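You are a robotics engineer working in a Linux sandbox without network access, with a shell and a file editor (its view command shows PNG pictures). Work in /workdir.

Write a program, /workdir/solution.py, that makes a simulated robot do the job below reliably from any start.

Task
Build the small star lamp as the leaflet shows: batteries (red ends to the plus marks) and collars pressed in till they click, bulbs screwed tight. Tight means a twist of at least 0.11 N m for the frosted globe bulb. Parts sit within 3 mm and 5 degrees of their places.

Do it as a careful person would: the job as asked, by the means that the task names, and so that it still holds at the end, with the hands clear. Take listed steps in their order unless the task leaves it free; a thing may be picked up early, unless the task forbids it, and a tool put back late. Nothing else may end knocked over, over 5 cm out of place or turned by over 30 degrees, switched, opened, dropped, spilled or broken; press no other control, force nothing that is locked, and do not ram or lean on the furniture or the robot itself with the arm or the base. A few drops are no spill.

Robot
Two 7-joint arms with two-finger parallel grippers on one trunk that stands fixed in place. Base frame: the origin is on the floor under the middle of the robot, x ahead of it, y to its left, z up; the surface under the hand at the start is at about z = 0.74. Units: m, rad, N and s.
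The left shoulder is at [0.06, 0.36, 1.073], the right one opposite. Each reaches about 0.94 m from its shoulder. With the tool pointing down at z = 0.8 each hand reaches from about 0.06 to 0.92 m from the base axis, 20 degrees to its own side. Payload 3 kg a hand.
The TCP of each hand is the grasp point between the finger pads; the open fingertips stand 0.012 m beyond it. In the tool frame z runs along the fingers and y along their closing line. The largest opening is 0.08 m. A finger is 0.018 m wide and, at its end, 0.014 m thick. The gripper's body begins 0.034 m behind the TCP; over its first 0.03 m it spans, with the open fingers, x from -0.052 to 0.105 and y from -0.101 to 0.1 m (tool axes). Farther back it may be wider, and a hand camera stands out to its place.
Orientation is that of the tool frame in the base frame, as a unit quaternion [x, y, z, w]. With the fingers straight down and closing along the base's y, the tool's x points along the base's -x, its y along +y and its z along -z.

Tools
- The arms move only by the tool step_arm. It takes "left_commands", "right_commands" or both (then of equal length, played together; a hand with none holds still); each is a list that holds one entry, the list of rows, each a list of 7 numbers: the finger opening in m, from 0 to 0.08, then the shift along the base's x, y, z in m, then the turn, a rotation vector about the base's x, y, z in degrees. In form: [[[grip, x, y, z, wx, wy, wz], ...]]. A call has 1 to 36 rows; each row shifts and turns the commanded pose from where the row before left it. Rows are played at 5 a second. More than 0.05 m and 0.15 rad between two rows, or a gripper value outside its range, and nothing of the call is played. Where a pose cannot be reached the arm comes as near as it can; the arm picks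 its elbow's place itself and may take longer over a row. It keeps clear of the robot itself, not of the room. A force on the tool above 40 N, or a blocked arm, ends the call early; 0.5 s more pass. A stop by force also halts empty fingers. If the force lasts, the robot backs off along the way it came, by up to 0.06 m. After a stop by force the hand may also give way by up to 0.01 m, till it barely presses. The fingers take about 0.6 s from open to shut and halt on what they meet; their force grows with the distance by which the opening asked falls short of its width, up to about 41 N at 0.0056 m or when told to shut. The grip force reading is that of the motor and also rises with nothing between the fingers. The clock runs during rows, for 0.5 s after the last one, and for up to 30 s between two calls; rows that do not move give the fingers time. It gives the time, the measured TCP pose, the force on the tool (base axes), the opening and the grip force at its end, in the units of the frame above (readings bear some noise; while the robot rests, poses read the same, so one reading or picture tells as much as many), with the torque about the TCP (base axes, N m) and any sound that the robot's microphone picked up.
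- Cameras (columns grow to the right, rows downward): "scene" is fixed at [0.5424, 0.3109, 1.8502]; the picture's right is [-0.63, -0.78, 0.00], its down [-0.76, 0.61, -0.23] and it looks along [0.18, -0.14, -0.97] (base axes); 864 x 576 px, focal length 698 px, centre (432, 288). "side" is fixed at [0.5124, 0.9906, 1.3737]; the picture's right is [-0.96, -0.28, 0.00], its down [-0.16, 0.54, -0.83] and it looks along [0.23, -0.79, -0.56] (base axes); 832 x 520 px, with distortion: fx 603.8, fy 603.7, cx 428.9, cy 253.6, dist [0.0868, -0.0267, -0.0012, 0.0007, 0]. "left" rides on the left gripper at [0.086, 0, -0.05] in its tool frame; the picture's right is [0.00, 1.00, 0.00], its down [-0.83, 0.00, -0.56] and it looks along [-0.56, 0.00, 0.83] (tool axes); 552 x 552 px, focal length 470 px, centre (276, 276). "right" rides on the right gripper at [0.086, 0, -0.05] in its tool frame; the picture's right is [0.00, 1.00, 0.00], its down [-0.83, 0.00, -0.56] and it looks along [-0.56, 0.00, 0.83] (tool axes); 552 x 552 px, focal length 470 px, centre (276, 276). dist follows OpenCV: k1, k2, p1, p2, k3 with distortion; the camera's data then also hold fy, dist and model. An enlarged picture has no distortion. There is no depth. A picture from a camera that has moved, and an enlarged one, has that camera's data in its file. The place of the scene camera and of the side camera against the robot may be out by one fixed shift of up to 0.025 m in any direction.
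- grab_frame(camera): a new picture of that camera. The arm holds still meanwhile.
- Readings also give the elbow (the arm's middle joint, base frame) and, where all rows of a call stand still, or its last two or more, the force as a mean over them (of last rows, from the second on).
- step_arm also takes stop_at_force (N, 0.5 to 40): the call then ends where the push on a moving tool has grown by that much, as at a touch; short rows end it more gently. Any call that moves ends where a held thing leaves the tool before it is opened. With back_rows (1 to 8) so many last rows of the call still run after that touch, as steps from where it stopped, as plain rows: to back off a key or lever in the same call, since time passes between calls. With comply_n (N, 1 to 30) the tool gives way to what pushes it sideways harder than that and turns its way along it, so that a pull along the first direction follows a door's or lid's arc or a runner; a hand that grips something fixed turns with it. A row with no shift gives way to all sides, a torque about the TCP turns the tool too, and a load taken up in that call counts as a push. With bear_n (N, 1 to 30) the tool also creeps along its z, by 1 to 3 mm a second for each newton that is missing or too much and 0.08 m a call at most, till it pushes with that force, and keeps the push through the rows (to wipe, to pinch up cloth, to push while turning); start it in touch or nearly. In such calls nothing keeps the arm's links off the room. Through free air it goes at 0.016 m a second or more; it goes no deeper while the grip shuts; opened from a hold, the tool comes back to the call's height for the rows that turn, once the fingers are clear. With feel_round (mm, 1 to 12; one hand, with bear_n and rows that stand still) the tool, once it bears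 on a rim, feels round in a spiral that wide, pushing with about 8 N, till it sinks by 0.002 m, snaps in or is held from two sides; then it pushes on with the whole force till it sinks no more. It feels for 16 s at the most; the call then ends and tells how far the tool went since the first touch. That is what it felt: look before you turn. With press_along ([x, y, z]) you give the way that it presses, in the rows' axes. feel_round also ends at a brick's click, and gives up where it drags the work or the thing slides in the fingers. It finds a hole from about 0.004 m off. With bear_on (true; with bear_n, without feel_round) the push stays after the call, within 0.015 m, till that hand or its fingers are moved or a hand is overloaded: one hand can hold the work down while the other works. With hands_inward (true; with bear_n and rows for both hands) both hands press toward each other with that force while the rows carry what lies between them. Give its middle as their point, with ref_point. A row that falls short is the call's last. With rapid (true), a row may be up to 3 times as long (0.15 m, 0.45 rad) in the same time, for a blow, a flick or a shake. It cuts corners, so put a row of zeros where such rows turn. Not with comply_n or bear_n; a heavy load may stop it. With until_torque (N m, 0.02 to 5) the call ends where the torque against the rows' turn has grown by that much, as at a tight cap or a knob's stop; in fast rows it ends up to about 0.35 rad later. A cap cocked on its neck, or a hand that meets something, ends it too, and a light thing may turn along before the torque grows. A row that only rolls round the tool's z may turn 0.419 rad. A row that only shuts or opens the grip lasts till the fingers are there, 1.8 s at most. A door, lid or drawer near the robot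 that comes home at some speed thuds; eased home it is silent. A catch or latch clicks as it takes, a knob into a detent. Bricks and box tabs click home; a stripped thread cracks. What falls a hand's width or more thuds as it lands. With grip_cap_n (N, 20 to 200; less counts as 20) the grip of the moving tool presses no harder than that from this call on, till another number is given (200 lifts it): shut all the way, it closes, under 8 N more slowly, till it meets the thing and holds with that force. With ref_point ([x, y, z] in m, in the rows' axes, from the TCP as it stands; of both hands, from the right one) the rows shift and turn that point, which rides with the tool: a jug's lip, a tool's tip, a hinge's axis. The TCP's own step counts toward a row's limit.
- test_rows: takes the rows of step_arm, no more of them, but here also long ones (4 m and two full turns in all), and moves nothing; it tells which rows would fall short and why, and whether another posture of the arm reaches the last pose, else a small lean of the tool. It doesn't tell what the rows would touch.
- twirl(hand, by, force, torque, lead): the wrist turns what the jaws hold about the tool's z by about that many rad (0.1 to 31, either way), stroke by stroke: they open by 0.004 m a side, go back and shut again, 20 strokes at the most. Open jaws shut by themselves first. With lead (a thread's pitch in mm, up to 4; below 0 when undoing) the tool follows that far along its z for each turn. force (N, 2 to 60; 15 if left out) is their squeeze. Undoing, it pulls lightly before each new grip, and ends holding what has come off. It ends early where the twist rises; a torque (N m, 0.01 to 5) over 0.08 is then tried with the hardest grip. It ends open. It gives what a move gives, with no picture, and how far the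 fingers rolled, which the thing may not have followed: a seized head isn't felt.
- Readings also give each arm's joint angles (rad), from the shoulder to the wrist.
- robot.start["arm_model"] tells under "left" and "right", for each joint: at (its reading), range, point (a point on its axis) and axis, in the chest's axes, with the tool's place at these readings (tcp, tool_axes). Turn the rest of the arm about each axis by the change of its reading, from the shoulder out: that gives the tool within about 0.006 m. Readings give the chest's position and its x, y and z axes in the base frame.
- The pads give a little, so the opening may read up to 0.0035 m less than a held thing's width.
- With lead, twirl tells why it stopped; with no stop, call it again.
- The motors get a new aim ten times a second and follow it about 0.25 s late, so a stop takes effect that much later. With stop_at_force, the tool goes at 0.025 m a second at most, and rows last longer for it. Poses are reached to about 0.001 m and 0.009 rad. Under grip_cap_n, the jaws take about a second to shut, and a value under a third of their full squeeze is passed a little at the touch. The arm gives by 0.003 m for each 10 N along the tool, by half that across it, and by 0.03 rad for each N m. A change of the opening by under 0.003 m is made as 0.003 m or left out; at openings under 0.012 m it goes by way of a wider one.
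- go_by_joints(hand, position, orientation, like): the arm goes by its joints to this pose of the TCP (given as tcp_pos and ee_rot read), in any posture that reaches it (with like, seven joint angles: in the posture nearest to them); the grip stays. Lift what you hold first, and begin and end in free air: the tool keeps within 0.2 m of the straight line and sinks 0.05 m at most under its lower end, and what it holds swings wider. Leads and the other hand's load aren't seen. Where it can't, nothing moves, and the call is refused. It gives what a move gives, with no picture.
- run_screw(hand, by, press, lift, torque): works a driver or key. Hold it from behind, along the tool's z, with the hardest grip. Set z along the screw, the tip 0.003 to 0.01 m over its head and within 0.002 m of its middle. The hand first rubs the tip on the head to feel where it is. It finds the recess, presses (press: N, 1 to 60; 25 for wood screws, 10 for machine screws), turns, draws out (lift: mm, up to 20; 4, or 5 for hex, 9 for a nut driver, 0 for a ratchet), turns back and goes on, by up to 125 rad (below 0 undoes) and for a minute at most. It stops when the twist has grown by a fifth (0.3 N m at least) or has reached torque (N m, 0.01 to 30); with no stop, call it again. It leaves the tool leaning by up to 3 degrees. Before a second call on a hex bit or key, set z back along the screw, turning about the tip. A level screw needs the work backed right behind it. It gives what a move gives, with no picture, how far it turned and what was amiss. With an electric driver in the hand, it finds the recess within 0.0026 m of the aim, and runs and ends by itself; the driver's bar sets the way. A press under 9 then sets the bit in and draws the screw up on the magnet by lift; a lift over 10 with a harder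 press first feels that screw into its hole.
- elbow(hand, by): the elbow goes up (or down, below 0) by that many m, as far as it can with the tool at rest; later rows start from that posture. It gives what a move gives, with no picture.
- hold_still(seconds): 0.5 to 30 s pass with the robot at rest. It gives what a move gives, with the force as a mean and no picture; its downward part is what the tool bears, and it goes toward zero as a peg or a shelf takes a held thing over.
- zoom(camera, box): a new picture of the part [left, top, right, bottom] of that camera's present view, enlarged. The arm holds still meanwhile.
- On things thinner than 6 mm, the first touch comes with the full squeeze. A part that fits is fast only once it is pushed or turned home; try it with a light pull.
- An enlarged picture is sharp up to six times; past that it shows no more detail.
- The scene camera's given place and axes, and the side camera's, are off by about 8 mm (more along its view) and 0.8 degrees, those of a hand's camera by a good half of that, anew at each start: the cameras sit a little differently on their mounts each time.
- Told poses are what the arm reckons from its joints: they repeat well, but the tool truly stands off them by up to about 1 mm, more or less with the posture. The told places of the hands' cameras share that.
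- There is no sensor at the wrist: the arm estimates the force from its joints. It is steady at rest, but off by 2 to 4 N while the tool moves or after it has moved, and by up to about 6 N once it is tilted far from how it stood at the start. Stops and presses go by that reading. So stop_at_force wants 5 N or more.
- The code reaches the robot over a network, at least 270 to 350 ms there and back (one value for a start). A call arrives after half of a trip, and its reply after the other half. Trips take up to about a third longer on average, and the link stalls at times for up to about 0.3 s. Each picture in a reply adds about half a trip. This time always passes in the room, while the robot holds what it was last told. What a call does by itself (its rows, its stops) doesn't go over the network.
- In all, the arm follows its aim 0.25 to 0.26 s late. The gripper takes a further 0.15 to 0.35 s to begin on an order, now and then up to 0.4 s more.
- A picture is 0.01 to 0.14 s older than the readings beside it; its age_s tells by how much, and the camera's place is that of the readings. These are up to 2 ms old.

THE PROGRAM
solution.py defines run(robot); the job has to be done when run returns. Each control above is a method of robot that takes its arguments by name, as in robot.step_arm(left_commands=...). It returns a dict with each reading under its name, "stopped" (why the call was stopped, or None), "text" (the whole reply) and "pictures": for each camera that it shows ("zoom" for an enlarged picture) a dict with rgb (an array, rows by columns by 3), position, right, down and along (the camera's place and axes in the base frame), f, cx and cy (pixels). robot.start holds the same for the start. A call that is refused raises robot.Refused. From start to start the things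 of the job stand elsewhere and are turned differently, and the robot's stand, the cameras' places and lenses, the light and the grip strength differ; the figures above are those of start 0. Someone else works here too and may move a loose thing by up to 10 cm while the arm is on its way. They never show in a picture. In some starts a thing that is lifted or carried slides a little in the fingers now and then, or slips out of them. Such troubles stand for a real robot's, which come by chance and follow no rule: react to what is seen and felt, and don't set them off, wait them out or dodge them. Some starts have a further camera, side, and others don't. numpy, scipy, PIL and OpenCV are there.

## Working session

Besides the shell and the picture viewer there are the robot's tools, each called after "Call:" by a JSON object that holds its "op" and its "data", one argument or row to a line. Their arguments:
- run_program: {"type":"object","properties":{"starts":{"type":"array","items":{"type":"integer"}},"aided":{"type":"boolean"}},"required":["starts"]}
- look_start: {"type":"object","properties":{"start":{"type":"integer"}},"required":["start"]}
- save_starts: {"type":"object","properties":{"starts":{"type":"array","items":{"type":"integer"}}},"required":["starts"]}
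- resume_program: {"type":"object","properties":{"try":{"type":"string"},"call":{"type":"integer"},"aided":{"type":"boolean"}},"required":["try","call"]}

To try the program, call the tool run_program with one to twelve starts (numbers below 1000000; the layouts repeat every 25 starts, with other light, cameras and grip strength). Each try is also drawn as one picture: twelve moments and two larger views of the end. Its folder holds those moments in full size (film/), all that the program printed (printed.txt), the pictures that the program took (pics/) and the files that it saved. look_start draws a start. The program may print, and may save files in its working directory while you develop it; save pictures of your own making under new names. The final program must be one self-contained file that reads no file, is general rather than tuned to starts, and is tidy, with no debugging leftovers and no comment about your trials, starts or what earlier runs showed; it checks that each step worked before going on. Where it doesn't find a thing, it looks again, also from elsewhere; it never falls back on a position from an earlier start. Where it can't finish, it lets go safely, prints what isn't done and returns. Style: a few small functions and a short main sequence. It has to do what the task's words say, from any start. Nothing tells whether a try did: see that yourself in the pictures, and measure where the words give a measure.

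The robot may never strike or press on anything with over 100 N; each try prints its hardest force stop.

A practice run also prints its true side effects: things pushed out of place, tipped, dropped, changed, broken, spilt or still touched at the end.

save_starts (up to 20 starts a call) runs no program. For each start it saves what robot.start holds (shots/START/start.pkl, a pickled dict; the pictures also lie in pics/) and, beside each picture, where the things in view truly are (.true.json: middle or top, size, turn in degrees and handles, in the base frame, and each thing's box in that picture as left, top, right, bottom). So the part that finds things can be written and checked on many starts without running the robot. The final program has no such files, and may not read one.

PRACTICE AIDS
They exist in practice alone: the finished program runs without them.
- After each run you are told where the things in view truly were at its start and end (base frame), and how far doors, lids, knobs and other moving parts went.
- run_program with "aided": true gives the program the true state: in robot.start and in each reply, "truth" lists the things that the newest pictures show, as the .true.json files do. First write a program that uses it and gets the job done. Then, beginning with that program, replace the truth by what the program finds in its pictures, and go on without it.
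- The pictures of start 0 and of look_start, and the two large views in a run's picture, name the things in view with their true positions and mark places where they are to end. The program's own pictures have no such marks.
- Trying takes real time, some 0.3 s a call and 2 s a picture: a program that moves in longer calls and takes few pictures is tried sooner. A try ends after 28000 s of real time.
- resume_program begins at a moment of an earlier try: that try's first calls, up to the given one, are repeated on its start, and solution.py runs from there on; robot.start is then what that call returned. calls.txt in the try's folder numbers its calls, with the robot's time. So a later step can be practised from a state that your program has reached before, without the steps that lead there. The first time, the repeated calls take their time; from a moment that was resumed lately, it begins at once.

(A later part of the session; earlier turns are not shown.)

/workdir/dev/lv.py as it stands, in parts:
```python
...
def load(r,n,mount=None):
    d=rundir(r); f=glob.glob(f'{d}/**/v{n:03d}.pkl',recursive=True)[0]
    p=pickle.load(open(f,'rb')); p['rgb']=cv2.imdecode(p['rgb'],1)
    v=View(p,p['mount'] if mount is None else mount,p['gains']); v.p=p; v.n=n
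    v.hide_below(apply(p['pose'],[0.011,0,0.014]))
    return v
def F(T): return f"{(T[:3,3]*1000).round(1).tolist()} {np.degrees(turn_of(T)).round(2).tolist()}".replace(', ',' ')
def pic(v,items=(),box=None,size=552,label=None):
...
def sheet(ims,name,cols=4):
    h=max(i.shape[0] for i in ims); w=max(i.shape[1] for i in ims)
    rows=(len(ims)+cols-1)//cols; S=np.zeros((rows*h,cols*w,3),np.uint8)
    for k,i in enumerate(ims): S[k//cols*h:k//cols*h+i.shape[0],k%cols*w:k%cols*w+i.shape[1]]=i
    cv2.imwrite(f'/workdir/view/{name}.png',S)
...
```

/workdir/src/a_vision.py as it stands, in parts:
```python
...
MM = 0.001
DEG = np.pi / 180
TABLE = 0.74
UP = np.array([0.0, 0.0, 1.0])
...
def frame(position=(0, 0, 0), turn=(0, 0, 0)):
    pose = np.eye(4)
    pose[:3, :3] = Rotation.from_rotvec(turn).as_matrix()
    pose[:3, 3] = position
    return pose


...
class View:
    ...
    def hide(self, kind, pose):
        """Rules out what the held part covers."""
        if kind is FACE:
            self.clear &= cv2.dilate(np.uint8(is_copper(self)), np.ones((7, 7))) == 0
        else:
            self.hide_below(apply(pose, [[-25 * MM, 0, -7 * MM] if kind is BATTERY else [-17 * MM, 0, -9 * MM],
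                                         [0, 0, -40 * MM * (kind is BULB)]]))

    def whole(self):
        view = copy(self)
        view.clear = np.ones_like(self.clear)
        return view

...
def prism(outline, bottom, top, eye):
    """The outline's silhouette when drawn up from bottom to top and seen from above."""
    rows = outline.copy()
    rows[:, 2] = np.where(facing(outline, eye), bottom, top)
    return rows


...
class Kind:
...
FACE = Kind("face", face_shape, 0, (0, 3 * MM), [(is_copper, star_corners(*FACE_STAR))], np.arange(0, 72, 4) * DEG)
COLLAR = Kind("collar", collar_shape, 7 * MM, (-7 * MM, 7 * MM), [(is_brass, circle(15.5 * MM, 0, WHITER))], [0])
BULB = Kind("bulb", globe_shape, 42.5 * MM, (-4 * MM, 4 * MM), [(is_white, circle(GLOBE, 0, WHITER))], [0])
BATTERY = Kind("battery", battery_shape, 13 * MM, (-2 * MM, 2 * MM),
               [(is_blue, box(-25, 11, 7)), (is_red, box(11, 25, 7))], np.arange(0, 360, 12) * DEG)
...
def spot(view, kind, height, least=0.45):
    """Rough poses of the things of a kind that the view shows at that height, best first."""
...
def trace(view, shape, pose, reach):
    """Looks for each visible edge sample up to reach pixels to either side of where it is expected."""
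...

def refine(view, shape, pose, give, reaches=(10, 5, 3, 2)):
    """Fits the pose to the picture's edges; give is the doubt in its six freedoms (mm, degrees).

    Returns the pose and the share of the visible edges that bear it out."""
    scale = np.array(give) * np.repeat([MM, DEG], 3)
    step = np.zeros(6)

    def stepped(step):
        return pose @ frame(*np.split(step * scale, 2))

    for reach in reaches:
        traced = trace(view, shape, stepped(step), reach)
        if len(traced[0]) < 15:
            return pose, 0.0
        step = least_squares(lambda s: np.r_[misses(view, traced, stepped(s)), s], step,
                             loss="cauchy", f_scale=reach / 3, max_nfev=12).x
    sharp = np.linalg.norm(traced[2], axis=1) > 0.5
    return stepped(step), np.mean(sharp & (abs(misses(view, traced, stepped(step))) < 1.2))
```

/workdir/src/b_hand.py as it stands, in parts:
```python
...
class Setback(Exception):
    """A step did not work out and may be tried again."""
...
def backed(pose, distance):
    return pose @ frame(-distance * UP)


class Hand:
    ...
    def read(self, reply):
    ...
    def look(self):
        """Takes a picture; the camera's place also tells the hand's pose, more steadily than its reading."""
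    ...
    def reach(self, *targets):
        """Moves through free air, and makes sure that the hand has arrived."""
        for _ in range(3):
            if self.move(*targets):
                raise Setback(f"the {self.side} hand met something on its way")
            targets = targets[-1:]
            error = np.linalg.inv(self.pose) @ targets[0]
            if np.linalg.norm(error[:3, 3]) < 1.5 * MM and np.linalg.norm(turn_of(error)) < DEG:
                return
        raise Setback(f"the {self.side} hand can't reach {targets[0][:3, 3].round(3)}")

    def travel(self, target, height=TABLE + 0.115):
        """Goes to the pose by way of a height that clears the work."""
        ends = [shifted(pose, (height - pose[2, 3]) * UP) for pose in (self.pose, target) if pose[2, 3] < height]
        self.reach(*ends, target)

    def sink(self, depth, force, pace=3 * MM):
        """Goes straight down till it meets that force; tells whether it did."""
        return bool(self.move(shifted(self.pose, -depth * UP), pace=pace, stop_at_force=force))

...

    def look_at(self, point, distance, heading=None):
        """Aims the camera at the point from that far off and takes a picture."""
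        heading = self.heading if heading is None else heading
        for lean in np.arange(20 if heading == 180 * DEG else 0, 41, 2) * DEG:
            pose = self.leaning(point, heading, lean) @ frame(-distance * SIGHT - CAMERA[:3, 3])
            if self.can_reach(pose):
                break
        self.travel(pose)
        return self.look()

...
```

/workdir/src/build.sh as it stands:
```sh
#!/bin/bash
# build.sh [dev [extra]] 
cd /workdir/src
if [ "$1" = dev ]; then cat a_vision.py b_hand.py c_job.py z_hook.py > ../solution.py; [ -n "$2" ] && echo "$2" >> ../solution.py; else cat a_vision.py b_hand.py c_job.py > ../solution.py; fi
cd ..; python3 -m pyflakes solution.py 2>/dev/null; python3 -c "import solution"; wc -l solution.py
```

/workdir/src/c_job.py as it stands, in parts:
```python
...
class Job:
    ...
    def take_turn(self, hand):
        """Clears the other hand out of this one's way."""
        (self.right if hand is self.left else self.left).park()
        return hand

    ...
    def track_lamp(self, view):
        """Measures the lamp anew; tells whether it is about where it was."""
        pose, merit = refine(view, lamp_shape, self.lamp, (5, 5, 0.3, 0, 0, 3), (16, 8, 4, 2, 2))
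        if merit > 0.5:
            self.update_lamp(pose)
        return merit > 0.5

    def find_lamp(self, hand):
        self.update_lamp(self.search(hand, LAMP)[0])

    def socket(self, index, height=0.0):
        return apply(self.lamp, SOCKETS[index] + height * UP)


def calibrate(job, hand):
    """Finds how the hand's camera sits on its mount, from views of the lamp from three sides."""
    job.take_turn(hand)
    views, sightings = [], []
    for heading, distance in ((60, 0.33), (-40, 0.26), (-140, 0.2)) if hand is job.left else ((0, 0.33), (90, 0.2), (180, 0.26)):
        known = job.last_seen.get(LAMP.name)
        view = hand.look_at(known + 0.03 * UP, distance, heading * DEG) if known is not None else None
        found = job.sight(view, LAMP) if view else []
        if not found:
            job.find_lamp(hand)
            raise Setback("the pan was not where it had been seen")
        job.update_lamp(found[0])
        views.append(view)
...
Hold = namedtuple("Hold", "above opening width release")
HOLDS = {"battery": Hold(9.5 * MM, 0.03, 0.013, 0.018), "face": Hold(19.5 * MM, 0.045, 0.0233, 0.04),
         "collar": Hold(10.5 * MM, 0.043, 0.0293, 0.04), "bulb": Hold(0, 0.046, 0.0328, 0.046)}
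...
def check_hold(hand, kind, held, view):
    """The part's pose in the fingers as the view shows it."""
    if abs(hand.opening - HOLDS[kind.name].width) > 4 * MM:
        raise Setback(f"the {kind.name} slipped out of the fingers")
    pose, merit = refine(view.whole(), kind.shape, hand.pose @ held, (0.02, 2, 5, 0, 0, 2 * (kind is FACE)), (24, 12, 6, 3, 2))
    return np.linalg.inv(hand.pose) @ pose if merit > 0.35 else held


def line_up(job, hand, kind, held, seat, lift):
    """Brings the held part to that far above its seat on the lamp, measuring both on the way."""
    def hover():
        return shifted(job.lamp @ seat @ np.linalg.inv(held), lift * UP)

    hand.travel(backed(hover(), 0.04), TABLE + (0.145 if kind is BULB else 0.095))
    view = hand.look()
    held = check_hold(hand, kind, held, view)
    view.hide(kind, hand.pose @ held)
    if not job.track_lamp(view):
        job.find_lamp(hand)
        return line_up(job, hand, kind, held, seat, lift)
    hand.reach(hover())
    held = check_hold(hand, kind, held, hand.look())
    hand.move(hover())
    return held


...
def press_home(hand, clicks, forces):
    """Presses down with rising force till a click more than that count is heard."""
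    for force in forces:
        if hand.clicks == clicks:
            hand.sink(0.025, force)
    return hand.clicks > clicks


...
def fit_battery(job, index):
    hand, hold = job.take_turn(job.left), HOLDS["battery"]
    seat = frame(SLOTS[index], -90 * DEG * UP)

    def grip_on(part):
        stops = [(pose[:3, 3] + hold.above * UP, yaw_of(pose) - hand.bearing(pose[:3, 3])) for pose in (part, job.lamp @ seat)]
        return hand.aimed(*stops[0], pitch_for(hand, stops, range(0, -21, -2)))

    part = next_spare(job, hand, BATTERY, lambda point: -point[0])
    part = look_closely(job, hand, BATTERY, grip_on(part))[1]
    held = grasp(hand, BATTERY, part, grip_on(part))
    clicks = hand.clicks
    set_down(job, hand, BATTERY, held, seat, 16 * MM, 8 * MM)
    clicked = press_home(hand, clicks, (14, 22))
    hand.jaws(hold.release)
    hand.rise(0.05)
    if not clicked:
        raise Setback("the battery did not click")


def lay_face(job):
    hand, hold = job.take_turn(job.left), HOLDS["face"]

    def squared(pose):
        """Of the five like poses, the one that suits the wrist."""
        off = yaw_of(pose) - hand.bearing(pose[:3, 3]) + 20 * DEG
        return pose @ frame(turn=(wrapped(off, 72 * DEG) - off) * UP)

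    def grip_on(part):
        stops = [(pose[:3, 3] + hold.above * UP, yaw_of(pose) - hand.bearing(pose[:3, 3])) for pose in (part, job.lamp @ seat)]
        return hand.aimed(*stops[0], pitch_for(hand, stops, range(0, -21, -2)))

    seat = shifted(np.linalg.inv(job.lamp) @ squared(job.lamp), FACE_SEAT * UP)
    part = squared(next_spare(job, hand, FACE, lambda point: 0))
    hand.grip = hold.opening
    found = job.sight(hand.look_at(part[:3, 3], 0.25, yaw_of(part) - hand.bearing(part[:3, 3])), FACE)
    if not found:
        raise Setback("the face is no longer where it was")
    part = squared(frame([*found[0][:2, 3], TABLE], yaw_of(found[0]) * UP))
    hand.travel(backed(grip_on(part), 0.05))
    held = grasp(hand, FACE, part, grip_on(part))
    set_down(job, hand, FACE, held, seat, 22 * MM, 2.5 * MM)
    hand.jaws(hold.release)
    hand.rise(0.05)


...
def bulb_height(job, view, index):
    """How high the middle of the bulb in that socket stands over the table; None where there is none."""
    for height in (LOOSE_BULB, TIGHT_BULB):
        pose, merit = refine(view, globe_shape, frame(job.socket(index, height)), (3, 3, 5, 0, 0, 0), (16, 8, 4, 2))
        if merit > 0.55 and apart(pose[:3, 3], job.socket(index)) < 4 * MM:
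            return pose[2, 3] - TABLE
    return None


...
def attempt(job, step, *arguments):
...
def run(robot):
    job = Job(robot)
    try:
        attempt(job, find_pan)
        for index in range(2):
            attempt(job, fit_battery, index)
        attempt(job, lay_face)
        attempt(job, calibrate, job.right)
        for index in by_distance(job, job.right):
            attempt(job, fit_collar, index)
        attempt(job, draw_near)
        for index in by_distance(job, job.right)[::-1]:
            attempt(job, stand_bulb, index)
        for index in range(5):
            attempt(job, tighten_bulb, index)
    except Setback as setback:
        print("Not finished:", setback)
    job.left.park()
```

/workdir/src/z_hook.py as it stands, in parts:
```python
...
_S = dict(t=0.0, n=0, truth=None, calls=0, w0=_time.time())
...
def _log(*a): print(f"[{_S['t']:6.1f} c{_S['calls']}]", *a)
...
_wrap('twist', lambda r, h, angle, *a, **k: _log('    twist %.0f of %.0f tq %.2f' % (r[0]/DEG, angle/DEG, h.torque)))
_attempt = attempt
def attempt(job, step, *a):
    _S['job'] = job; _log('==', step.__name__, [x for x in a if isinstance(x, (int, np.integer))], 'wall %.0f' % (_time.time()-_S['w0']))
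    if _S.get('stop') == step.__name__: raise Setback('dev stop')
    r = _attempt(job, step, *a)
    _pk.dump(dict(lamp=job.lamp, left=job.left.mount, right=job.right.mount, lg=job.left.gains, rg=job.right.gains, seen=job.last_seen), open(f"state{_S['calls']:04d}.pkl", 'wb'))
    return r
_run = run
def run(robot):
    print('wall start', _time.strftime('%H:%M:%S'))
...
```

View /workdir/view/v.png

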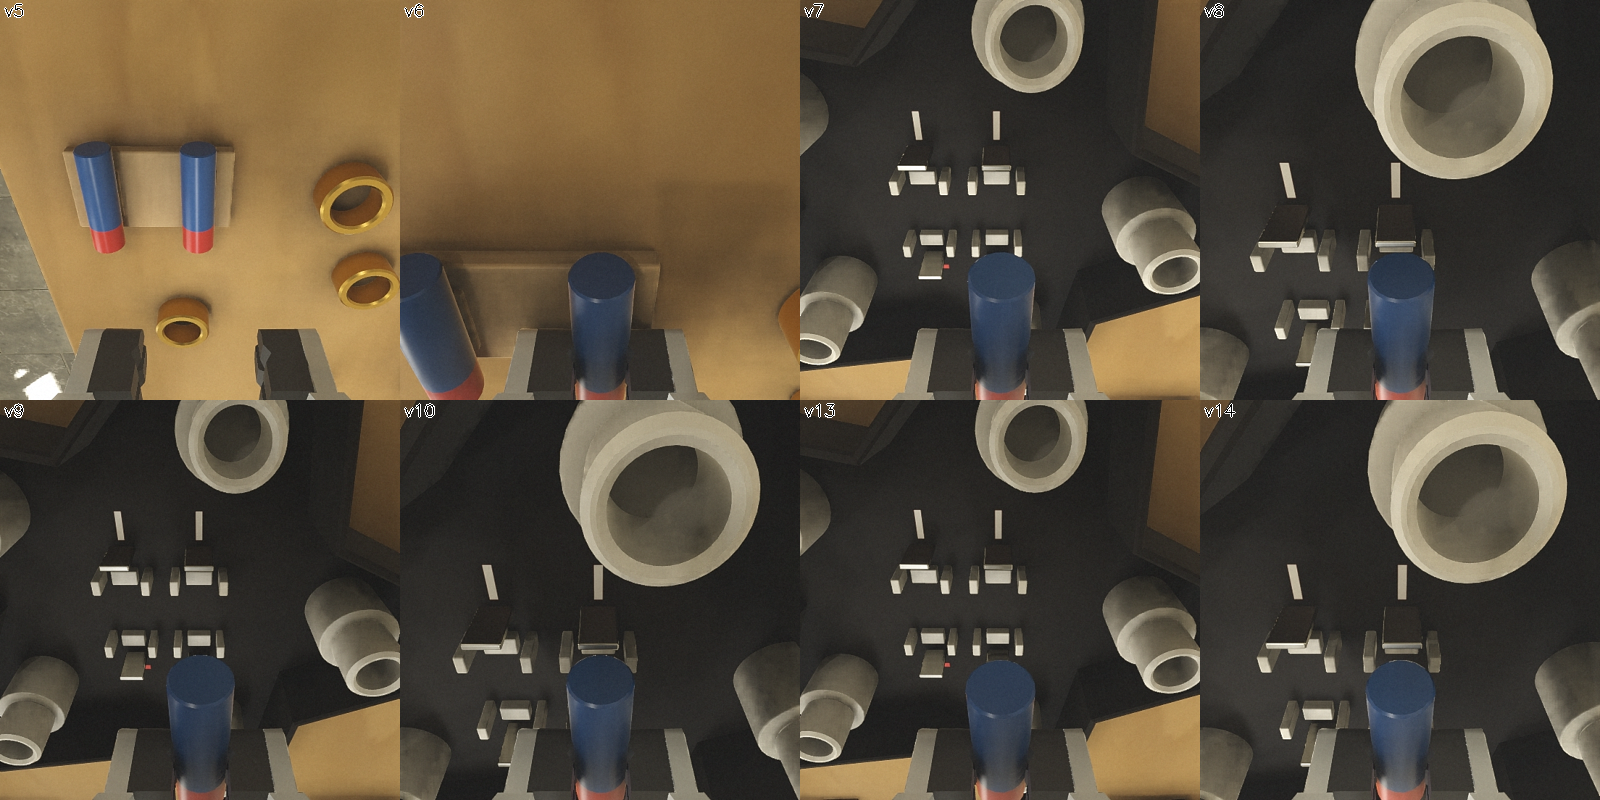

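```bash
cd /workdir; python3 - <<'E'
s=open('src/a_vision.py').read()
s=s.replace('''def refine(view, shape, pose, give, reaches=(10, 5, 3, 2)):
    """Fits the pose to the picture's edges; give is the doubt in its six freedoms (mm, degrees).

    Returns''','''def refine(view, shape, pose, give, doubt=7 * MM):
    """Fits the pose to edges up to doubt away; give is the play in its six freedoms (mm, degrees).

    Returns''')
s=s.replace('''    for reach in reaches:
        traced = trace(view, shape, stepped(step), reach)''','''    widest = max(6, doubt * view.focal / np.linalg.norm(pose[:3, 3] - view.camera[:3, 3]))
    for reach in np.geomspace(widest, 2, 5).round():
        traced = trace(view, shape, stepped(step), reach)''')
open('src/a_vision.py','w').write(s)
s=open('src/c_job.py').read()
s=s.replace("(5, 5, 0.3, 0, 0, 3), (16, 8, 4, 2, 2))","(5, 5, 0.3, 0, 0, 3), 5 * MM)")
s=s.replace("(0.02, 2, 5, 0, 0, 2 * (kind is FACE)), (24, 12, 6, 3, 2))","(0, 2, 5, 0, 0, 2 * (kind is FACE)), 4 * MM)")
s=s.replace("(3, 3, 5, 0, 0, 0), (16, 8, 4, 2))","(3, 3, 5, 0, 0, 0), 5 * MM)")
open('src/c_job.py','w').write(s)
s=open('src/z_hook.py').read()
s=s.replace('''    if _S.get('stop') == step.__name__: raise Setback('dev stop')
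''','''    _S['k'] = _S.get('k', 0) + 1
    if _S.get('resume') and _S['k'] <= _S['resume']['k']: return
    if _S.get('stop') in (step.__name__, _S['k']): raise Setback('dev stop')
''')
a=s.index("    _pk.dump(dict(lamp=job.lamp"); b=s.index("    return r\n_run")
s=s[:a]+'''    plain = lambda o: {a: b for a, b in vars(o).items() if a not in ('robot', 'left', 'right')}
    _pk.dump(dict(k=_S['k'], calls=_S['calls'], n=_S['n'], job=plain(job), left=plain(job.left), right=plain(job.right)), open(f"state{_S['calls']:04d}.pkl", 'wb'))
'''+s[b:]
s=s.replace('''_run = run
''','''_init = Job.__init__
def _init2(s, robot):
    st = _S.get('resume')
    if not st: return _init(s, robot)
    _S['calls'], _S['n'] = st['calls'], st['n']; vars(s).update(st['job'])
    for side in ('left', 'right'):
        h = Hand.__new__(Hand); vars(h).update(st[side]); h.robot = robot; setattr(s, side, h)
Job.__init__ = _init2
_run = run
''')
open('src/z_hook.py','w').write(s)
E
cat > src/resume.sh <<'E'
#!/bin/bash
# resume.sh run call [extra]
f=$(ls /workdir/runs/$(printf %03d $1)_*/state$(printf %04d $2).pkl)
/workdir/src/build.sh dev "import base64 as _b; _S['resume'] = _pk.loads(_b.b64decode('$(base64 -w0 $f)')); $3"
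E
chmod +x src/resume.sh; cd dev; cat > t5.py <<'E'
from lv import *
class J(Job):
    def __init__(s): s.lamp=None; s.last_seen={}
j=J()
for r,n in ((13,4),(13,5),(13,6),(13,8),(14,5),(14,15)):
    v=load(r,n)
    for k in (BATTERY,COLLAR,BULB):
        print(r,n,k.name,[(F(p),round(q,2)) for p,q in [refine(v,k.shape,g,(10,10,0,0,0,8*(k is BATTERY))) for g in spot(v,k,TABLE+k.rest)]])
E
python3 t5.py; cd ..;  src/build.sh dev "_S['stop']='tighten_bulb'"
```

```text
13 4 battery [('[598.4 -40.0 753.0] [-0.0 -0.0 -91.76]', np.float64(1.0)), ('[640.0 -41.0 753.0] [-0.0 -0.0 -91.49]', np.float64(1.0))]
13 4 collar [('[709.5 -46.2 747.0] [0.0 0.0 0.0]', np.float64(0.94)), ('[728.4 -100.0 747.0] [0.0 0.0 0.0]', np.float64(0.89)), ('[712.2 -208.7 747.0] [0.0 0.0 0.0]', np.float64(0.9)), ('[628.4 -133.9 747.0] [0.0 0.0 0.0]', np.float64(0.9))]
13 4 bulb [('[814.9 -106.2 782.5] [0.0 0.0 0.0]', np.float64(0.9)), ('[815.4 -174.2 782.5] [0.0 0.0 0.0]', np.float64(0.78)), ('[538.3 83.1 782.5] [0.0 0.0 0.0]', np.float64(0.32)), ('[879.3 -139.7 782.5] [0.0 0.0 0.0]', np.float64(0.81))]
13 5 battery [('[639.5 -40.7 753.0] [-0.0 -0.0 -91.59]', np.float64(0.79)), ('[597.4 -39.7 753.0] [-0.0 -0.0 -91.79]', np.float64(0.79))]
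13 5 collar [('[709.5 -45.9 747.0] [0.0 0.0 0.0]', np.float64(0.88))]
13 5 bulb []
13 6 battery [('[598.1 -39.9 753.0] [-0.0 -0.0 -91.57]', np.float64(1.0)), ('[639.6 -40.9 753.0] [-0.0 -0.0 -91.42]', np.float64(1.0))]
13 6 collar [('[709.1 -45.9 747.0] [0.0 0.0 0.0]', np.float64(0.91)), ('[727.9 -99.7 747.0] [0.0 0.0 0.0]', np.float64(0.92)), ('[711.8 -208.2 747.0] [0.0 0.0 0.0]', np.float64(0.89)), ('[628.1 -133.8 747.0] [0.0 0.0 0.0]', np.float64(0.94))]
13 6 bulb [('[814.4 -106.0 782.5] [0.0 0.0 0.0]', np.float64(0.88)), ('[815.1 -174.1 782.5] [0.0 0.0 0.0]', np.float64(0.89)), ('[538.2 79.0 782.5] [0.0 0.0 0.0]', np.float64(0.3))]
13 8 battery [('[639.5 -40.6 753.0] [-0.0 -0.0 -91.49]', np.float64(0.81)), ('[597.5 -39.6 753.0] [-0.0 -0.0 -91.68]', np.float64(0.82))]
13 8 collar [('[709.4 -45.7 747.0] [0.0 0.0 0.0]', np.float64(0.86)), ('[728.7 -100.7 747.0] [0.0 0.0 0.0]', np.float64(0.61))]
13 8 bulb []
14 5 battery [('[639.7 -40.4 753.0] [-0.0 -0.0 -91.33]', np.float64(0.81)), ('[597.6 -39.5 753.0] [-0.0 -0.0 -91.48]', np.float64(0.81))]
14 5 collar [('[709.6 -45.2 747.0] [0.0 0.0 0.0]', np.float64(0.9)), ('[728.9 -99.6 747.0] [0.0 0.0 0.0]', np.float64(0.77))]
14 5 bulb []
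14 15 battery [('[598.8 -39.5 753.0] [-0.0 -0.0 -91.4]', np.float64(0.83))]
14 15 collar []
14 15 bulb []
974 solution.py
```

Call:
{"op": "run_program", "data": {
  "starts": [0],
  "aided": true
}}

```text
start 0: the program ran to its end; ended at 195 s after 122 calls; force stops 0; side effects: sl face is still touched; picture: runs/015_start0/film.png
truly, at the start (base frame, m): black star pan middle [0.774, 0.147, 0.762], turned -96.0 degrees; copper star face middle [0.763, 0.485, 0.753], turned -68.0 degrees; blue battery middle [0.598, -0.039, 0.753], turned -92.0 degrees; blue battery middle [0.639, -0.041, 0.753], turned -91.0 degrees; brass collar middle [0.708, -0.045, 0.747], turned -114.0 degrees; brass collar middle [0.727, -0.098, 0.747], turned -84.0 degrees; brass collar middle [0.711, -0.206, 0.747], turned -89.0 degrees; brass collar middle [0.628, -0.132, 0.747], turned -114.0 degrees; brass collar middle [0.76, -0.269, 0.747], turned -68.0 degrees; frosted globe bulb middle [0.876, -0.069, 0.773], turned -89.0 degrees; frosted globe bulb middle [0.877, -0.137, 0.773], turned -89.0 degrees; frosted globe bulb middle [0.878, -0.205, 0.773], turned -89.0 degrees; frosted globe bulb middle [0.812, -0.104, 0.773], turned -89.0 degrees; frosted globe bulb middle [0.813, -0.172, 0.773], turned -89.0 degrees; gingerbread fence middle [0.699, -0.397, 0.77], turned -90.0 degrees; flat-topped fir biscuit middle [0.749, -0.402, 0.785], turned -90.0 degrees
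truly, at the end (base frame, m): black star pan middle [0.777, 0.148, 0.762], turned -96.0 degrees; copper star face middle [0.529, 0.463, 0.984], turned -126.0 degrees; blue battery middle [0.749, 0.151, 0.758], turned -95.0 degrees; blue battery middle [0.778, 0.148, 0.756], turned -96.0 degrees; brass collar middle [0.708, -0.045, 0.747], turned -114.0 degrees; brass collar middle [0.727, -0.098, 0.747], turned -84.0 degrees; brass collar middle [0.711, -0.206, 0.747], turned -89.0 degrees; brass collar middle [0.628, -0.132, 0.747], turned -114.0 degrees; brass collar middle [0.76, -0.269, 0.747], turned -68.0 degrees; frosted globe bulb middle [0.876, -0.069, 0.773], turned -89.0 degrees; frosted globe bulb middle [0.877, -0.137, 0.773], turned -89.0 degrees; frosted globe bulb middle [0.878, -0.205, 0.773], turned -89.0 degrees; frosted globe bulb middle [0.812, -0.104, 0.773], turned -89.0 degrees; frosted globe bulb middle [0.813, -0.172, 0.773], turned -89.0 degrees; gingerbread fence middle [0.699, -0.397, 0.77], turned -90.0 degrees; flat-topped fir biscuit middle [0.749, -0.402, 0.785], turned -90.0 degrees
] yaw -92.0 tilt 8
[  52.3 c34]   v11 hold change [0.0 0.5 0.9] [0.0 -0.0 0.0] q 0.48 at [747.9 149.4 812.6] truth [0.748, 0.15, 0.812] yaw -96.0 tilt 8
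[  52.3 c34]   v11 lamp [761.9 149.2 740.2] [0.0 0.0 -5.8] q 0.99
[  54.1 c36]   v12 hold change [-0.0 0.0 0.1] [-0.0 0.0 -0.0] q 0.47 at [747.9 151.  772.4] truth [0.748, 0.151, 0.771] yaw -95.0 tilt 8
[  58.0 c38]      l {'stop_at_force': 10} [0.7473, 0.1502, 0.7688] f [-0.4, -0.8, 0.3] tq 0.14 op 0.0132 stopped in row 7 (left hand): the force on the tool changed   
[  58.0 c38]   set down off [0.2 0.1 5.6] [-0.0 -0.0 0.2]
[  59.8 c39]      l {'stop_at_force': 14} [0.7468, 0.1507, 0.7659] f [-0.1, -0.3, -4.2] tq -0.07 op 0.0132 stopped in row 4 (left hand): the force on the tool changed  snap 
[  63.3 c41] == lay_face [] wall 171
[  66.6 c43]   v13 sight face [[753.0, 479.5, 740.1]]
[  69.8 c45]   v14 sight face [[752.6, 480.2, 740.2]]
[  75.9 c50]   v15 grasp held [0.1 0.7 18.8] [-0.2 -179.8 0.3] op 0.0231 err [-0.1 -0.7 0.7] [0.2 -0.2 0.1] truth [0.763, 0.484, 0.753] yaw -68.0 tilt 0
[  79.6 c52]   v16 hold change [-0.0 -0.7 0.7] [-0.0 0.0 -0.1] q 0.44 at [761.5 148.4 829.4] truth [0.773, 0.147, 0.841] yaw -96.0 tilt 0
[  79.6 c52]   v16 lamp [761.9 149.2 740.0] [0.0 0.0 -5.8] q 0.00
[  82.8 c54]   v17 sight pan []
[  84.9 c56]   v18 sight pan []
[  87.9 c58]   v19 sight pan []
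[  91.7 c60]   v20 sight pan []
[  94.9 c62]   v21 sight pan []
[  99.0 c64]   v22 sight pan []
[ 101.5 c66]   v23 sight pan []
[ 106.6 c68]   v24 sight pan []
lay_face: no pan is to be seen
[ 111.7 c70]   v25 sight face []
[ 114.3 c72]   v26 sight face []
[ 120.3 c76]   v27 sight face []
[ 123.4 c78]   v28 sight face []
[ 126.3 c80]   v29 sight face []
[ 130.1 c82]   v30 sight face []
[ 133.2 c84]   v31 sight face []
[ 136.1 c86]   v32 sight face []
lay_face: no face is to be seen
[ 141.3 c88]   v33 sight face []
[ 143.9 c90]   v34 sight face []
[ 148.8 c93]   v35 sight face []
[ 151.9 c95]   v36 sight face []
[ 154.2 c97]   v37 sight face []
[ 157.4 c99]   v38 sight face []
[ 160.3 c101]   v39 sight face []
[ 162.9 c103]   v40 sight face []
lay_face: no face is to be seen
[ 168.1 c105]   v41 sight face []
[ 170.1 c107]   v42 sight face []
[ 172.5 c109]   v43 sight face []
[ 179.2 c113]   v44 sight face []
[ 181.5 c115]   v45 sight face []
[ 184.6 c117]   v46 sight face []
[ 187.6 c119]   v47 sight face []
[ 190.2 c121]   v48 sight face []
lay_face: no face is to be seen
Not finished: lay_face failed
[ 195.0 c122] end wall 532
```

```bash
cd /workdir; sed -n 13,30p runs/015_start0/printed.txt | cut -c1-230; ls runs/015_start0/state*; cd dev; python3 lv.py 15 400 4 7 8 12 13 14 15 16 17
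```

```text
[  14.2 c8] == fit_battery [0] wall 26
[  17.9 c10]   v4 sight battery [[598.6, -40.0, 753.0], [640.2, -41.0, 753.0]]
[  20.9 c12]   v5 sight battery [[639.7, -40.7, 753.0], [597.7, -39.7, 753.0]]
[  20.9 c12]   v5 close [639.7 -40.7 753.0] [-0.0 -0.0 -91.5] q 0.81 truth [0.639, -0.041, 0.753] yaw -91.0 tilt 5
[  25.6 c16]   v6 grasp held [-0.1 -0.4 10.4] [0.4 179.9 0.1] op 0.013 err [0.1 0.4 -0.9] [-0.1 0.1 0.2] truth [0.64, -0.041, 0.753] yaw -92.0 tilt 7
[  28.9 c18]   v7 hold change [-0.0 0.6 1.9] [-0.0 0.0 0.0] q 0.48 at [776.1 146.9 813.5] truth [0.776, 0.147, 0.812] yaw -96.0 tilt 7
[  28.9 c18]   v7 lamp [761.6 148.9 740.6] [0.0 0.0 -5.9] q 0.93
[  30.6 c20]   v8 hold change [-0.0 0.2 -0.6] [0.0 -0.0 0.0] q 0.43 at [776.2 146.8 771.9] truth [0.776, 0.147, 0.771] yaw -96.0 tilt 7
[  34.5 c22]      l {'stop_at_force': 10} [0.7762, 0.1475, 0.77] f [-1.7, -0.9, 1.6] tq 0.22 op 0.013 stopped in row 7 (left hand): the force on the tool changed   
[  34.5 c22]   set down off [-0.4 0.7 5.8] [-0.1 0.0 -0.1]
[  36.1 c23]      l {'stop_at_force': 14} [0.7761, 0.1474, 0.7682] f [-1.4, -0.1, -0.9] tq 0.23 op 0.013 stopped in row 4 (left hand): the force on the tool changed   
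[  38.2 c24]      l {'stop_at_force': 22} [0.776, 0.1474, 0.7654] f [-1.9, -0.5, 1.8] tq 0.08 op 0.013 stopped in row 6 (left hand): the force on the tool changed  snap 
[  41.1 c26] == fit_battery [1] wall 103
[  43.8 c28]   v9 sight battery [[598.6, -39.8, 753.0]]
[  43.8 c28]   v9 close [598.6 -39.8 753.0] [-0.0 -0.0 -91.8] q 0.82 truth [0.598, -0.039, 0.753] yaw -92.0 tilt 9
[  48.7 c32]   v10 grasp held [-0.0 -0.5 9.3] [-0.6 179.8 -0.5] op 0.0132 err [-0.0 0.5 0.2] [0.3 0.2 -0.4] truth [0.599, -0.039, 0.753] yaw -92.0 tilt 8
[  52.3 c34]   v11 hold change [0.0 0.5 0.9] [0.0 -0.0 0.0] q 0.48 at [747.9 149.4 812.6] truth [0.748, 0.15, 0.812] yaw -96.0 tilt 8
[  52.3 c34]   v11 lamp [761.9 149.2 740.2] [0.0 0.0 -5.8] q 0.99
runs/015_start0/state0008.pkl
runs/015_start0/state0026.pkl
runs/015_start0/state0041.pkl
```

View /workdir/view/v.png

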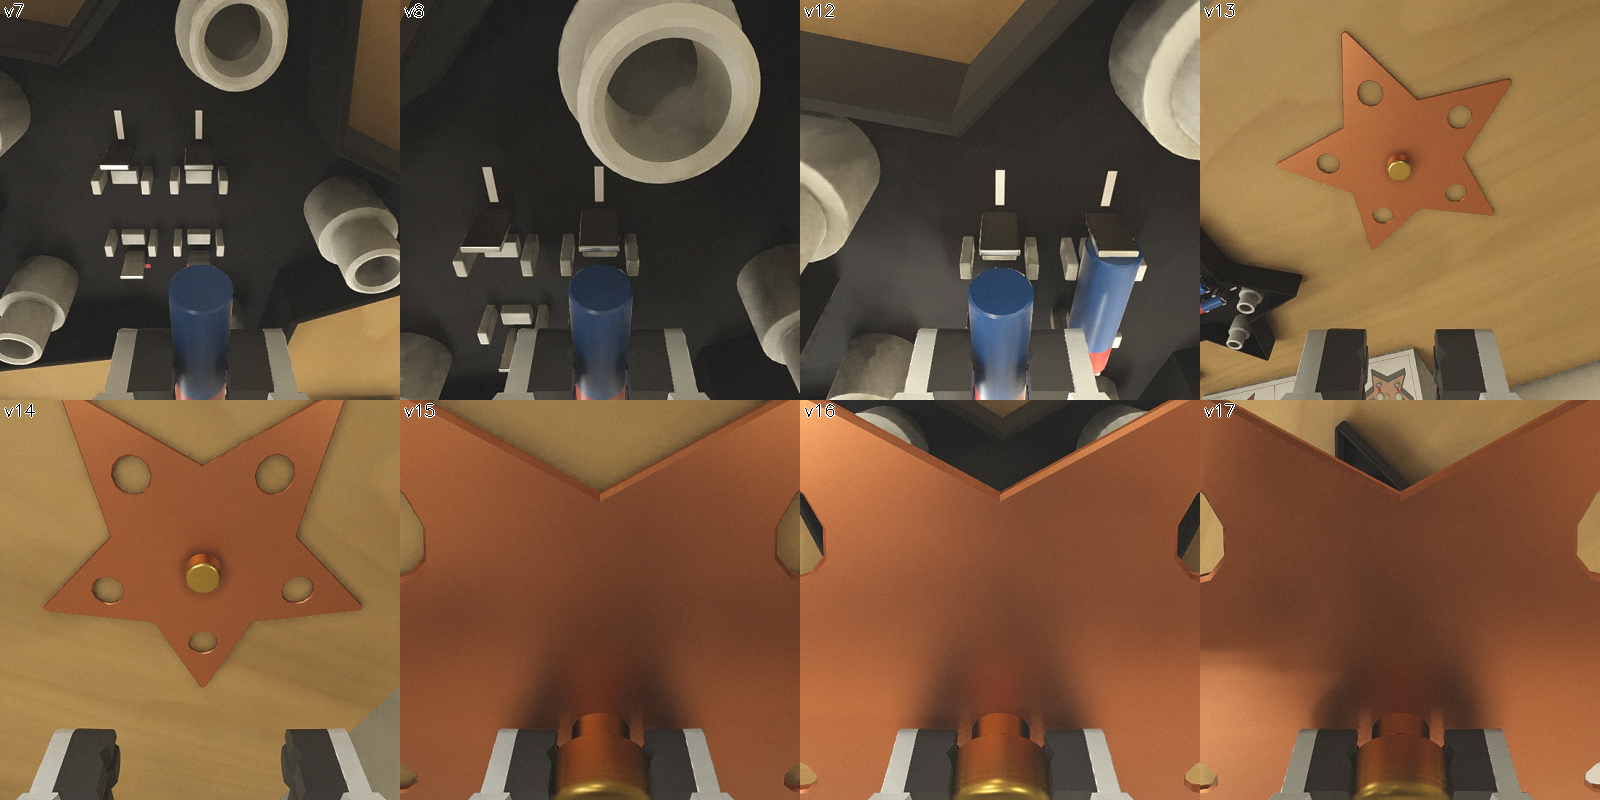

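```bash
cd /workdir/dev; cat > t5.py <<'E'
from lv import *
for n in (12,13,16,20,21,22,24,30):
    v=load(15,n)
    print(n,[(t['name'][:10],t['centre'],t['size'],t['yaw'],t['tilt'],t['foot_top_z']) for t in v.p['truth'] if 'blue' in t['name'] or 'pan' in t['name']])
ims=[]
v=load(15,16); held=frame((0,0,0.0188),(0,np.pi,0))
p,q=refine(v.whole(),face_shape,v.p['pose']@held@frame(turn=36*DEG*UP*0),(3,3,3,3,3,3),4*MM); print(F(np.linalg.inv(v.p['pose'])@p),q); ims.append(pic(v,[(face_shape,p)]))
v=load(15,15)
p,q=refine(v.whole(),face_shape,v.p['pose']@held,(3,3,3,3,3,3),4*MM); print(F(np.linalg.inv(v.p['pose'])@p),q); ims.append(pic(v,[(face_shape,p)]))
v=load(15,12); held=frame((0,0,0.0093),(0,np.pi,0))
p,q=refine(v.whole(),battery_shape,v.p['pose']@held,(3,3,3,0,3,0),4*MM); print(F(np.linalg.inv(v.p['pose'])@p),q); ims.append(pic(v,[(battery_shape,p),(battery_shape,v.p['pose']@held)],(176,352,376,552)))
sheet(ims,'v',3)
E
python3 t5.py
```

```text
12 [('black star', [0.774, 0.148, 0.762], [0.263, 0.25, 0.045], -96.0, 0, [0.74, 0.785]), ('blue batte', [0.748, 0.151, 0.771], [0.05, 0.014, 0.015], -95.0, 8, [0.763, 0.78]), ('blue batte', [0.776, 0.148, 0.756], [0.05, 0.014, 0.015], -96.0, 7, [0.748, 0.764])]
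13 [('black star', [0.777, 0.148, 0.762], [0.263, 0.25, 0.045], -96.0, 0, [0.74, 0.785]), ('blue batte', [0.749, 0.151, 0.758], [0.05, 0.014, 0.015], -95.0, 3, [0.75, 0.766]), ('blue batte', [0.778, 0.148, 0.756], [0.05, 0.014, 0.015], -96.0, 9, [0.748, 0.764])]
16 [('black star', [0.777, 0.148, 0.762], [0.263, 0.25, 0.045], -96.0, 0, [0.74, 0.785]), ('blue batte', [0.749, 0.151, 0.758], [0.05, 0.014, 0.015], -95.0, 3, [0.75, 0.766]), ('blue batte', [0.778, 0.148, 0.756], [0.05, 0.014, 0.015], -96.0, 9, [0.748, 0.764])]
20 [('black star', [0.777, 0.148, 0.762], [0.263, 0.25, 0.045], -96.0, 0, [0.74, 0.785]), ('blue batte', [0.749, 0.151, 0.758], [0.05, 0.014, 0.015], -95.0, 3, [0.75, 0.766]), ('blue batte', [0.778, 0.148, 0.756], [0.05, 0.014, 0.015], -96.0, 9, [0.748, 0.764])]
21 [('black star', [0.777, 0.148, 0.762], [0.263, 0.25, 0.045], -96.0, 0, [0.74, 0.785]), ('blue batte', [0.749, 0.151, 0.758], [0.05, 0.014, 0.015], -95.0, 3, [0.75, 0.766]), ('blue batte', [0.778, 0.148, 0.756], [0.05, 0.014, 0.015], -96.0, 9, [0.748, 0.764])]
22 [('black star', [0.777, 0.148, 0.762], [0.263, 0.25, 0.045], -96.0, 0, [0.74, 0.785]), ('blue batte', [0.749, 0.151, 0.758], [0.05, 0.014, 0.015], -95.0, 3, [0.75, 0.766]), ('blue batte', [0.778, 0.148, 0.756], [0.05, 0.014, 0.015], -96.0, 9, [0.748, 0.764])]
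24 [('black star', [0.777, 0.148, 0.762], [0.263, 0.25, 0.045], -96.0, 0, [0.74, 0.785]), ('blue batte', [0.749, 0.151, 0.758], [0.05, 0.014, 0.015], -95.0, 3, [0.75, 0.766]), ('blue batte', [0.778, 0.148, 0.756], [0.05, 0.014, 0.015], -96.0, 9, [0.748, 0.764])]
30 [('black star', [0.777, 0.148, 0.762], [0.263, 0.25, 0.045], -96.0, 0, [0.74, 0.785]), ('blue batte', [0.749, 0.151, 0.758], [0.05, 0.014, 0.015], -95.0, 3, [0.75, 0.766]), ('blue batte', [0.778, 0.148, 0.756], [0.05, 0.014, 0.015], -96.0, 9, [0.748, 0.764])]
[0.9 0.3 17.6] [-0.15 -179.36 0.04] 0.5957446808510638
[0.5 0.4 17.8] [-0.24 -179.76 0.0] 0.6862745098039216
[1.9 0.2 6.5] [0.0 -179.86 -0.0] 0.6716417910447762
```

View /workdir/view/v.png

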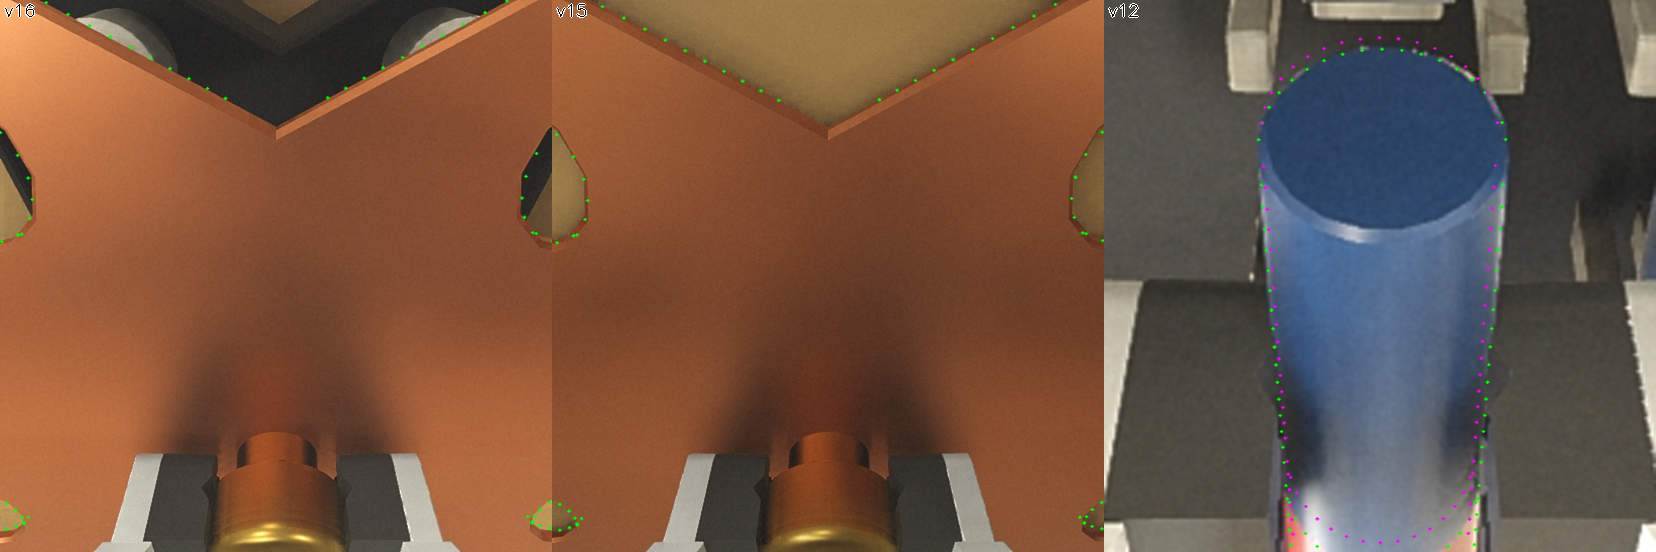

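```bash
cd /workdir; python3 - <<'E'
s=open('src/b_hand.py').read()
s=s.replace('''    def look_at(self, point, distance, heading=None):''','''    def look_at(self, point, distance, heading=None, least_lean=0):''')
s=s.replace("np.arange(20 if heading == 180 * DEG else 0, 41, 2)","np.arange(20 if heading == 180 * DEG else least_lean, 41, 2)")
open('src/b_hand.py','w').write(s)
s=open('src/c_job.py').read()
s=s.replace('''    hand.travel(backed(hover(), 0.04), TABLE + (0.145 if kind is BULB else 0.095))
    view = hand.look()
    held = check_hold(hand, kind, held, view)
    view.hide(kind, hand.pose @ held)
    if not job.track_lamp(view):
        job.find_lamp(hand)
        return line_up(job, hand, kind, held, seat, lift)
''','''    for _ in range(3):
        hand.travel(backed(hover(), 0.04), TABLE + (0.145 if kind is BULB else 0.095))
        view = hand.look()
        held = check_hold(hand, kind, held, view)
        view = job.right.look() if kind is FACE else view
        view.hide(kind, hand.pose @ held)
        if job.track_lamp(view):
            break
        job.find_lamp(job.take_turn(job.right) if kind is FACE else hand)
        if kind is FACE:
            job.watch(job.right)
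    else:
        raise Setback("the lamp can't be made out")
''')
s=s.replace('''    def socket(self, index''','''    def watch(self, hand):
        """Sets the hand aside where its camera overlooks the lamp."""
        return self.track_lamp(hand.look_at(self.lamp[:3, 3] + 0.03 * UP, 0.42, 0, 26))

    def socket(self, index''')
s=s.replace('''    hand, hold = job.take_turn(job.left), HOLDS["face"]

    def squared''','''    hand, hold = job.left, HOLDS["face"]
    job.watch(job.take_turn(job.right))

    def squared''')
s=s.replace('''        attempt(job, lay_face)
        attempt(job, calibrate, job.right)
''','''        attempt(job, calibrate, job.right)
        attempt(job, lay_face)
''')
s=s.replace("0.013, 0.018)","0.013, 0.0165)")
s=s.replace('''    clicked = press_home(hand, clicks, (14, 22))
''','''    clicked = press_home(hand, clicks, (22,))
    hand.sink(4 * MM, 12)
''')
s=s.replace("((0, 0.33), (90, 0.2), (180, 0.26))","((180, 0.26), (90, 0.2), (0, 0.33))")
open('src/c_job.py','w').write(s)
s=open('src/z_hook.py').read()
s=s.replace("    r = _attempt(job, step, *a)\n","    if _S.get('fails', 0) >= _S.get('maxfail', 99): raise Setback('dev fails')\n    r = _attempt(job, step, *a)\n")
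s=s.replace("_attempt = attempt\n","""_sb = Setback.__init__
def _sb2(s, *a):
    _sb(s, *a); _S['fails'] = _S.get('fails', 0) + 1; _log('!!!! setback', *a)
    if _S['fails'] > _S.get('maxfail', 99): raise RuntimeError('dev: too many setbacks')
Setback.__init__ = _sb2
_attempt = attempt
""").replace("    if _S.get('fails', 0) >= _S.get('maxfail', 99): raise Setback('dev fails')\n","")
open('src/z_hook.py','w').write(s)
E
src/resume.sh 15 26 "_S['stop']='tighten_bulb'; _S['maxfail']=0"
```

```text
991 solution.py
```

Call:
{"op": "resume_program", "data": {
  "try": "015_start0",
  "call": 26,
  "aided": true
}}

```text
start 0: the program ran to its end; ended at 134 s after 54 calls; force stops 0; side effects: none; picture: runs/016_start0/film.png
truly, at the start (base frame, m): black star pan middle [0.774, 0.147, 0.762], turned -96.0 degrees; copper star face middle [0.763, 0.485, 0.753], turned -68.0 degrees; blue battery middle [0.598, -0.039, 0.753], turned -92.0 degrees; blue battery middle [0.639, -0.041, 0.753], turned -91.0 degrees; brass collar middle [0.708, -0.045, 0.747], turned -114.0 degrees; brass collar middle [0.727, -0.098, 0.747], turned -84.0 degrees; brass collar middle [0.711, -0.206, 0.747], turned -89.0 degrees; brass collar middle [0.628, -0.132, 0.747], turned -114.0 degrees; brass collar middle [0.76, -0.269, 0.747], turned -68.0 degrees; frosted globe bulb middle [0.876, -0.069, 0.773], turned -89.0 degrees; frosted globe bulb middle [0.877, -0.137, 0.773], turned -89.0 degrees; frosted globe bulb middle [0.878, -0.205, 0.773], turned -89.0 degrees; frosted globe bulb middle [0.812, -0.104, 0.773], turned -89.0 degrees; frosted globe bulb middle [0.813, -0.172, 0.773], turned -89.0 degrees; gingerbread fence middle [0.699, -0.397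, 0.77], turned -90.0 degrees; flat-topped fir biscuit middle [0.749, -0.402, 0.785], turned -90.0 degrees
truly, at the end (base frame, m): black star pan middle [0.776, 0.148, 0.762], turned -96.0 degrees; copper star face middle [0.775, 0.148, 0.78], turned -96.0 degrees; blue battery middle [0.749, 0.151, 0.756], turned -95.0 degrees; blue battery middle [0.778, 0.148, 0.756], turned -96.0 degrees; brass collar middle [0.719, 0.033, 0.747], turned -113.0 degrees; brass collar middle [0.727, -0.098, 0.747], turned -84.0 degrees; brass collar middle [0.711, -0.206, 0.747], turned -89.0 degrees; brass collar middle [0.628, -0.132, 0.747], turned -114.0 degrees; brass collar middle [0.76, -0.269, 0.747], turned -68.0 degrees; frosted globe bulb middle [0.876, -0.069, 0.773], turned -89.0 degrees; frosted globe bulb middle [0.877, -0.137, 0.773], turned -89.0 degrees; frosted globe bulb middle [0.878, -0.205, 0.773], turned -89.0 degrees; frosted globe bulb middle [0.812, -0.104, 0.773], turned -89.0 degrees; frosted globe bulb middle [0.813, -0.172, 0.773], turned -89.0 degrees; battery rest middle [0.62, -0.04, 0.744], turned -92.0 degrees; bulb stand middle [0.845, -0.138, 0.75], turned -89.0 degrees
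-0.0 0.1] [0.0 -0.0 -0.1] truth [0.776, 0.148, 0.762] yaw -96.0 tilt 0
[  87.9 c52] == lay_face [] wall 183
[  91.7 c55]   v16 lamp [763.7 149.4 738.9] [0.0 0.0 -6.1] q 0.99
[  95.0 c57]   v17 sight face [[752.7, 479.6, 739.9]]
[  98.2 c59]   v18 sight face [[752.5, 480.4, 740.1]]
[ 104.8 c64]   v19 grasp held [-0.2 0.0 19.4] [-0.2 -180.0 -0.1] op 0.0231 err [0.2 -0.1 0.1] [-0.0 -0.0 0.1] truth [0.763, 0.485, 0.753] yaw -68.0 tilt 0
[ 108.3 c66]   v20 hold change [-0.0 0.0 0.8] [0.0 -0.0 -0.0] q 0.38 at [763.7 149.  829.6] truth [0.775, 0.148, 0.841] yaw -96.0 tilt 0
[ 108.3 c67]   v21 lamp [763.9 149.4 738.9] [0.0 0.0 -6.2] q 0.96
[ 110.6 c69]   v22 hold change [-0.0 0.1 -0.0] [-0.0 0.0 0.0] q 0.44 at [763.9 149.8 789.1] truth [0.775, 0.149, 0.801] yaw -96.0 tilt 0
[ 115.2 c71]      l {'stop_at_force': 10} [0.7637, 0.1489, 0.7852] f [-1.0, -0.3, 1.9] tq 0.27 op 0.0231 stopped in row 10 (left hand): the force on the tool changed  
[ 115.2 c71]   set down off [0.0 -0.4 0.7] [-0.1 -0.0 -0.3]
[ 118.1 c73] == fit_collar [3] wall 240
[ 130.2 c78]   v23 sight collar [[727.8, -98.2, 747.0], [708.5, -44.2, 747.0], [627.3, -131.7, 747.0], [759.5, -270.9, 747.0]]
[ 133.0 c80]   v24 sight collar [[726.9, -99.4, 747.0]]
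[ 133.0 c80] !!!! setback the collar is no longer where it was
Traceback (most recent call last):
  File "solution.py", line 988, in run
    try: _run(_Robot(robot))
         ~~~~^^^^^^^^^^^^^^^
  File "solution.py", line 900, in run
    attempt(job, fit_collar, index)
    ~~~~~~~^^^^^^^^^^^^^^^^^^^^^^^^
  File "solution.py", line 973, in attempt
    r = _attempt(job, step, *a)
  File "solution.py", line 881, in attempt
    return step(job, *arguments)
  File "solution.py", line 779, in fit_collar
    view, part = look_closely(job, hand, COLLAR, hand.aimed(part[:3, 3] + hold.above * UP, hand.heading, pitch))
                 ~~~~~~~~~~~~^^^^^^^^^^^^^^^^^^^^^^^^^^^^^^^^^^^^^^^^^^^^^^^^^^^^^^^^^^^^^^^^^^^^^^^^^^^^^^^^^^^
  File "solution.py", line 945, in g
    r = f(*a, **k); after(r, *a, **k); return r
  File "solution.py", line 597, in look_closely
    raise Setback(f"the {kind.name} is no longer where it was")
          ~~~~~~~^^^^^^^^^^^^^^^^^^^^^^^^^^^^^^^^^^^^^^^^^^^^^^
  File "solution.py", line 965, in _sb2
    if _S['fails'] > _S.get('maxfail', 99): raise RuntimeError('dev: too many setbacks')
                                            ^^^^^^^^^^^^^^^^^^^^^^^^^^^^^^^^^^^^^^^^^^^^
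RuntimeError: dev: too many setbacks

[ 133.0 c80] end wall 267
```

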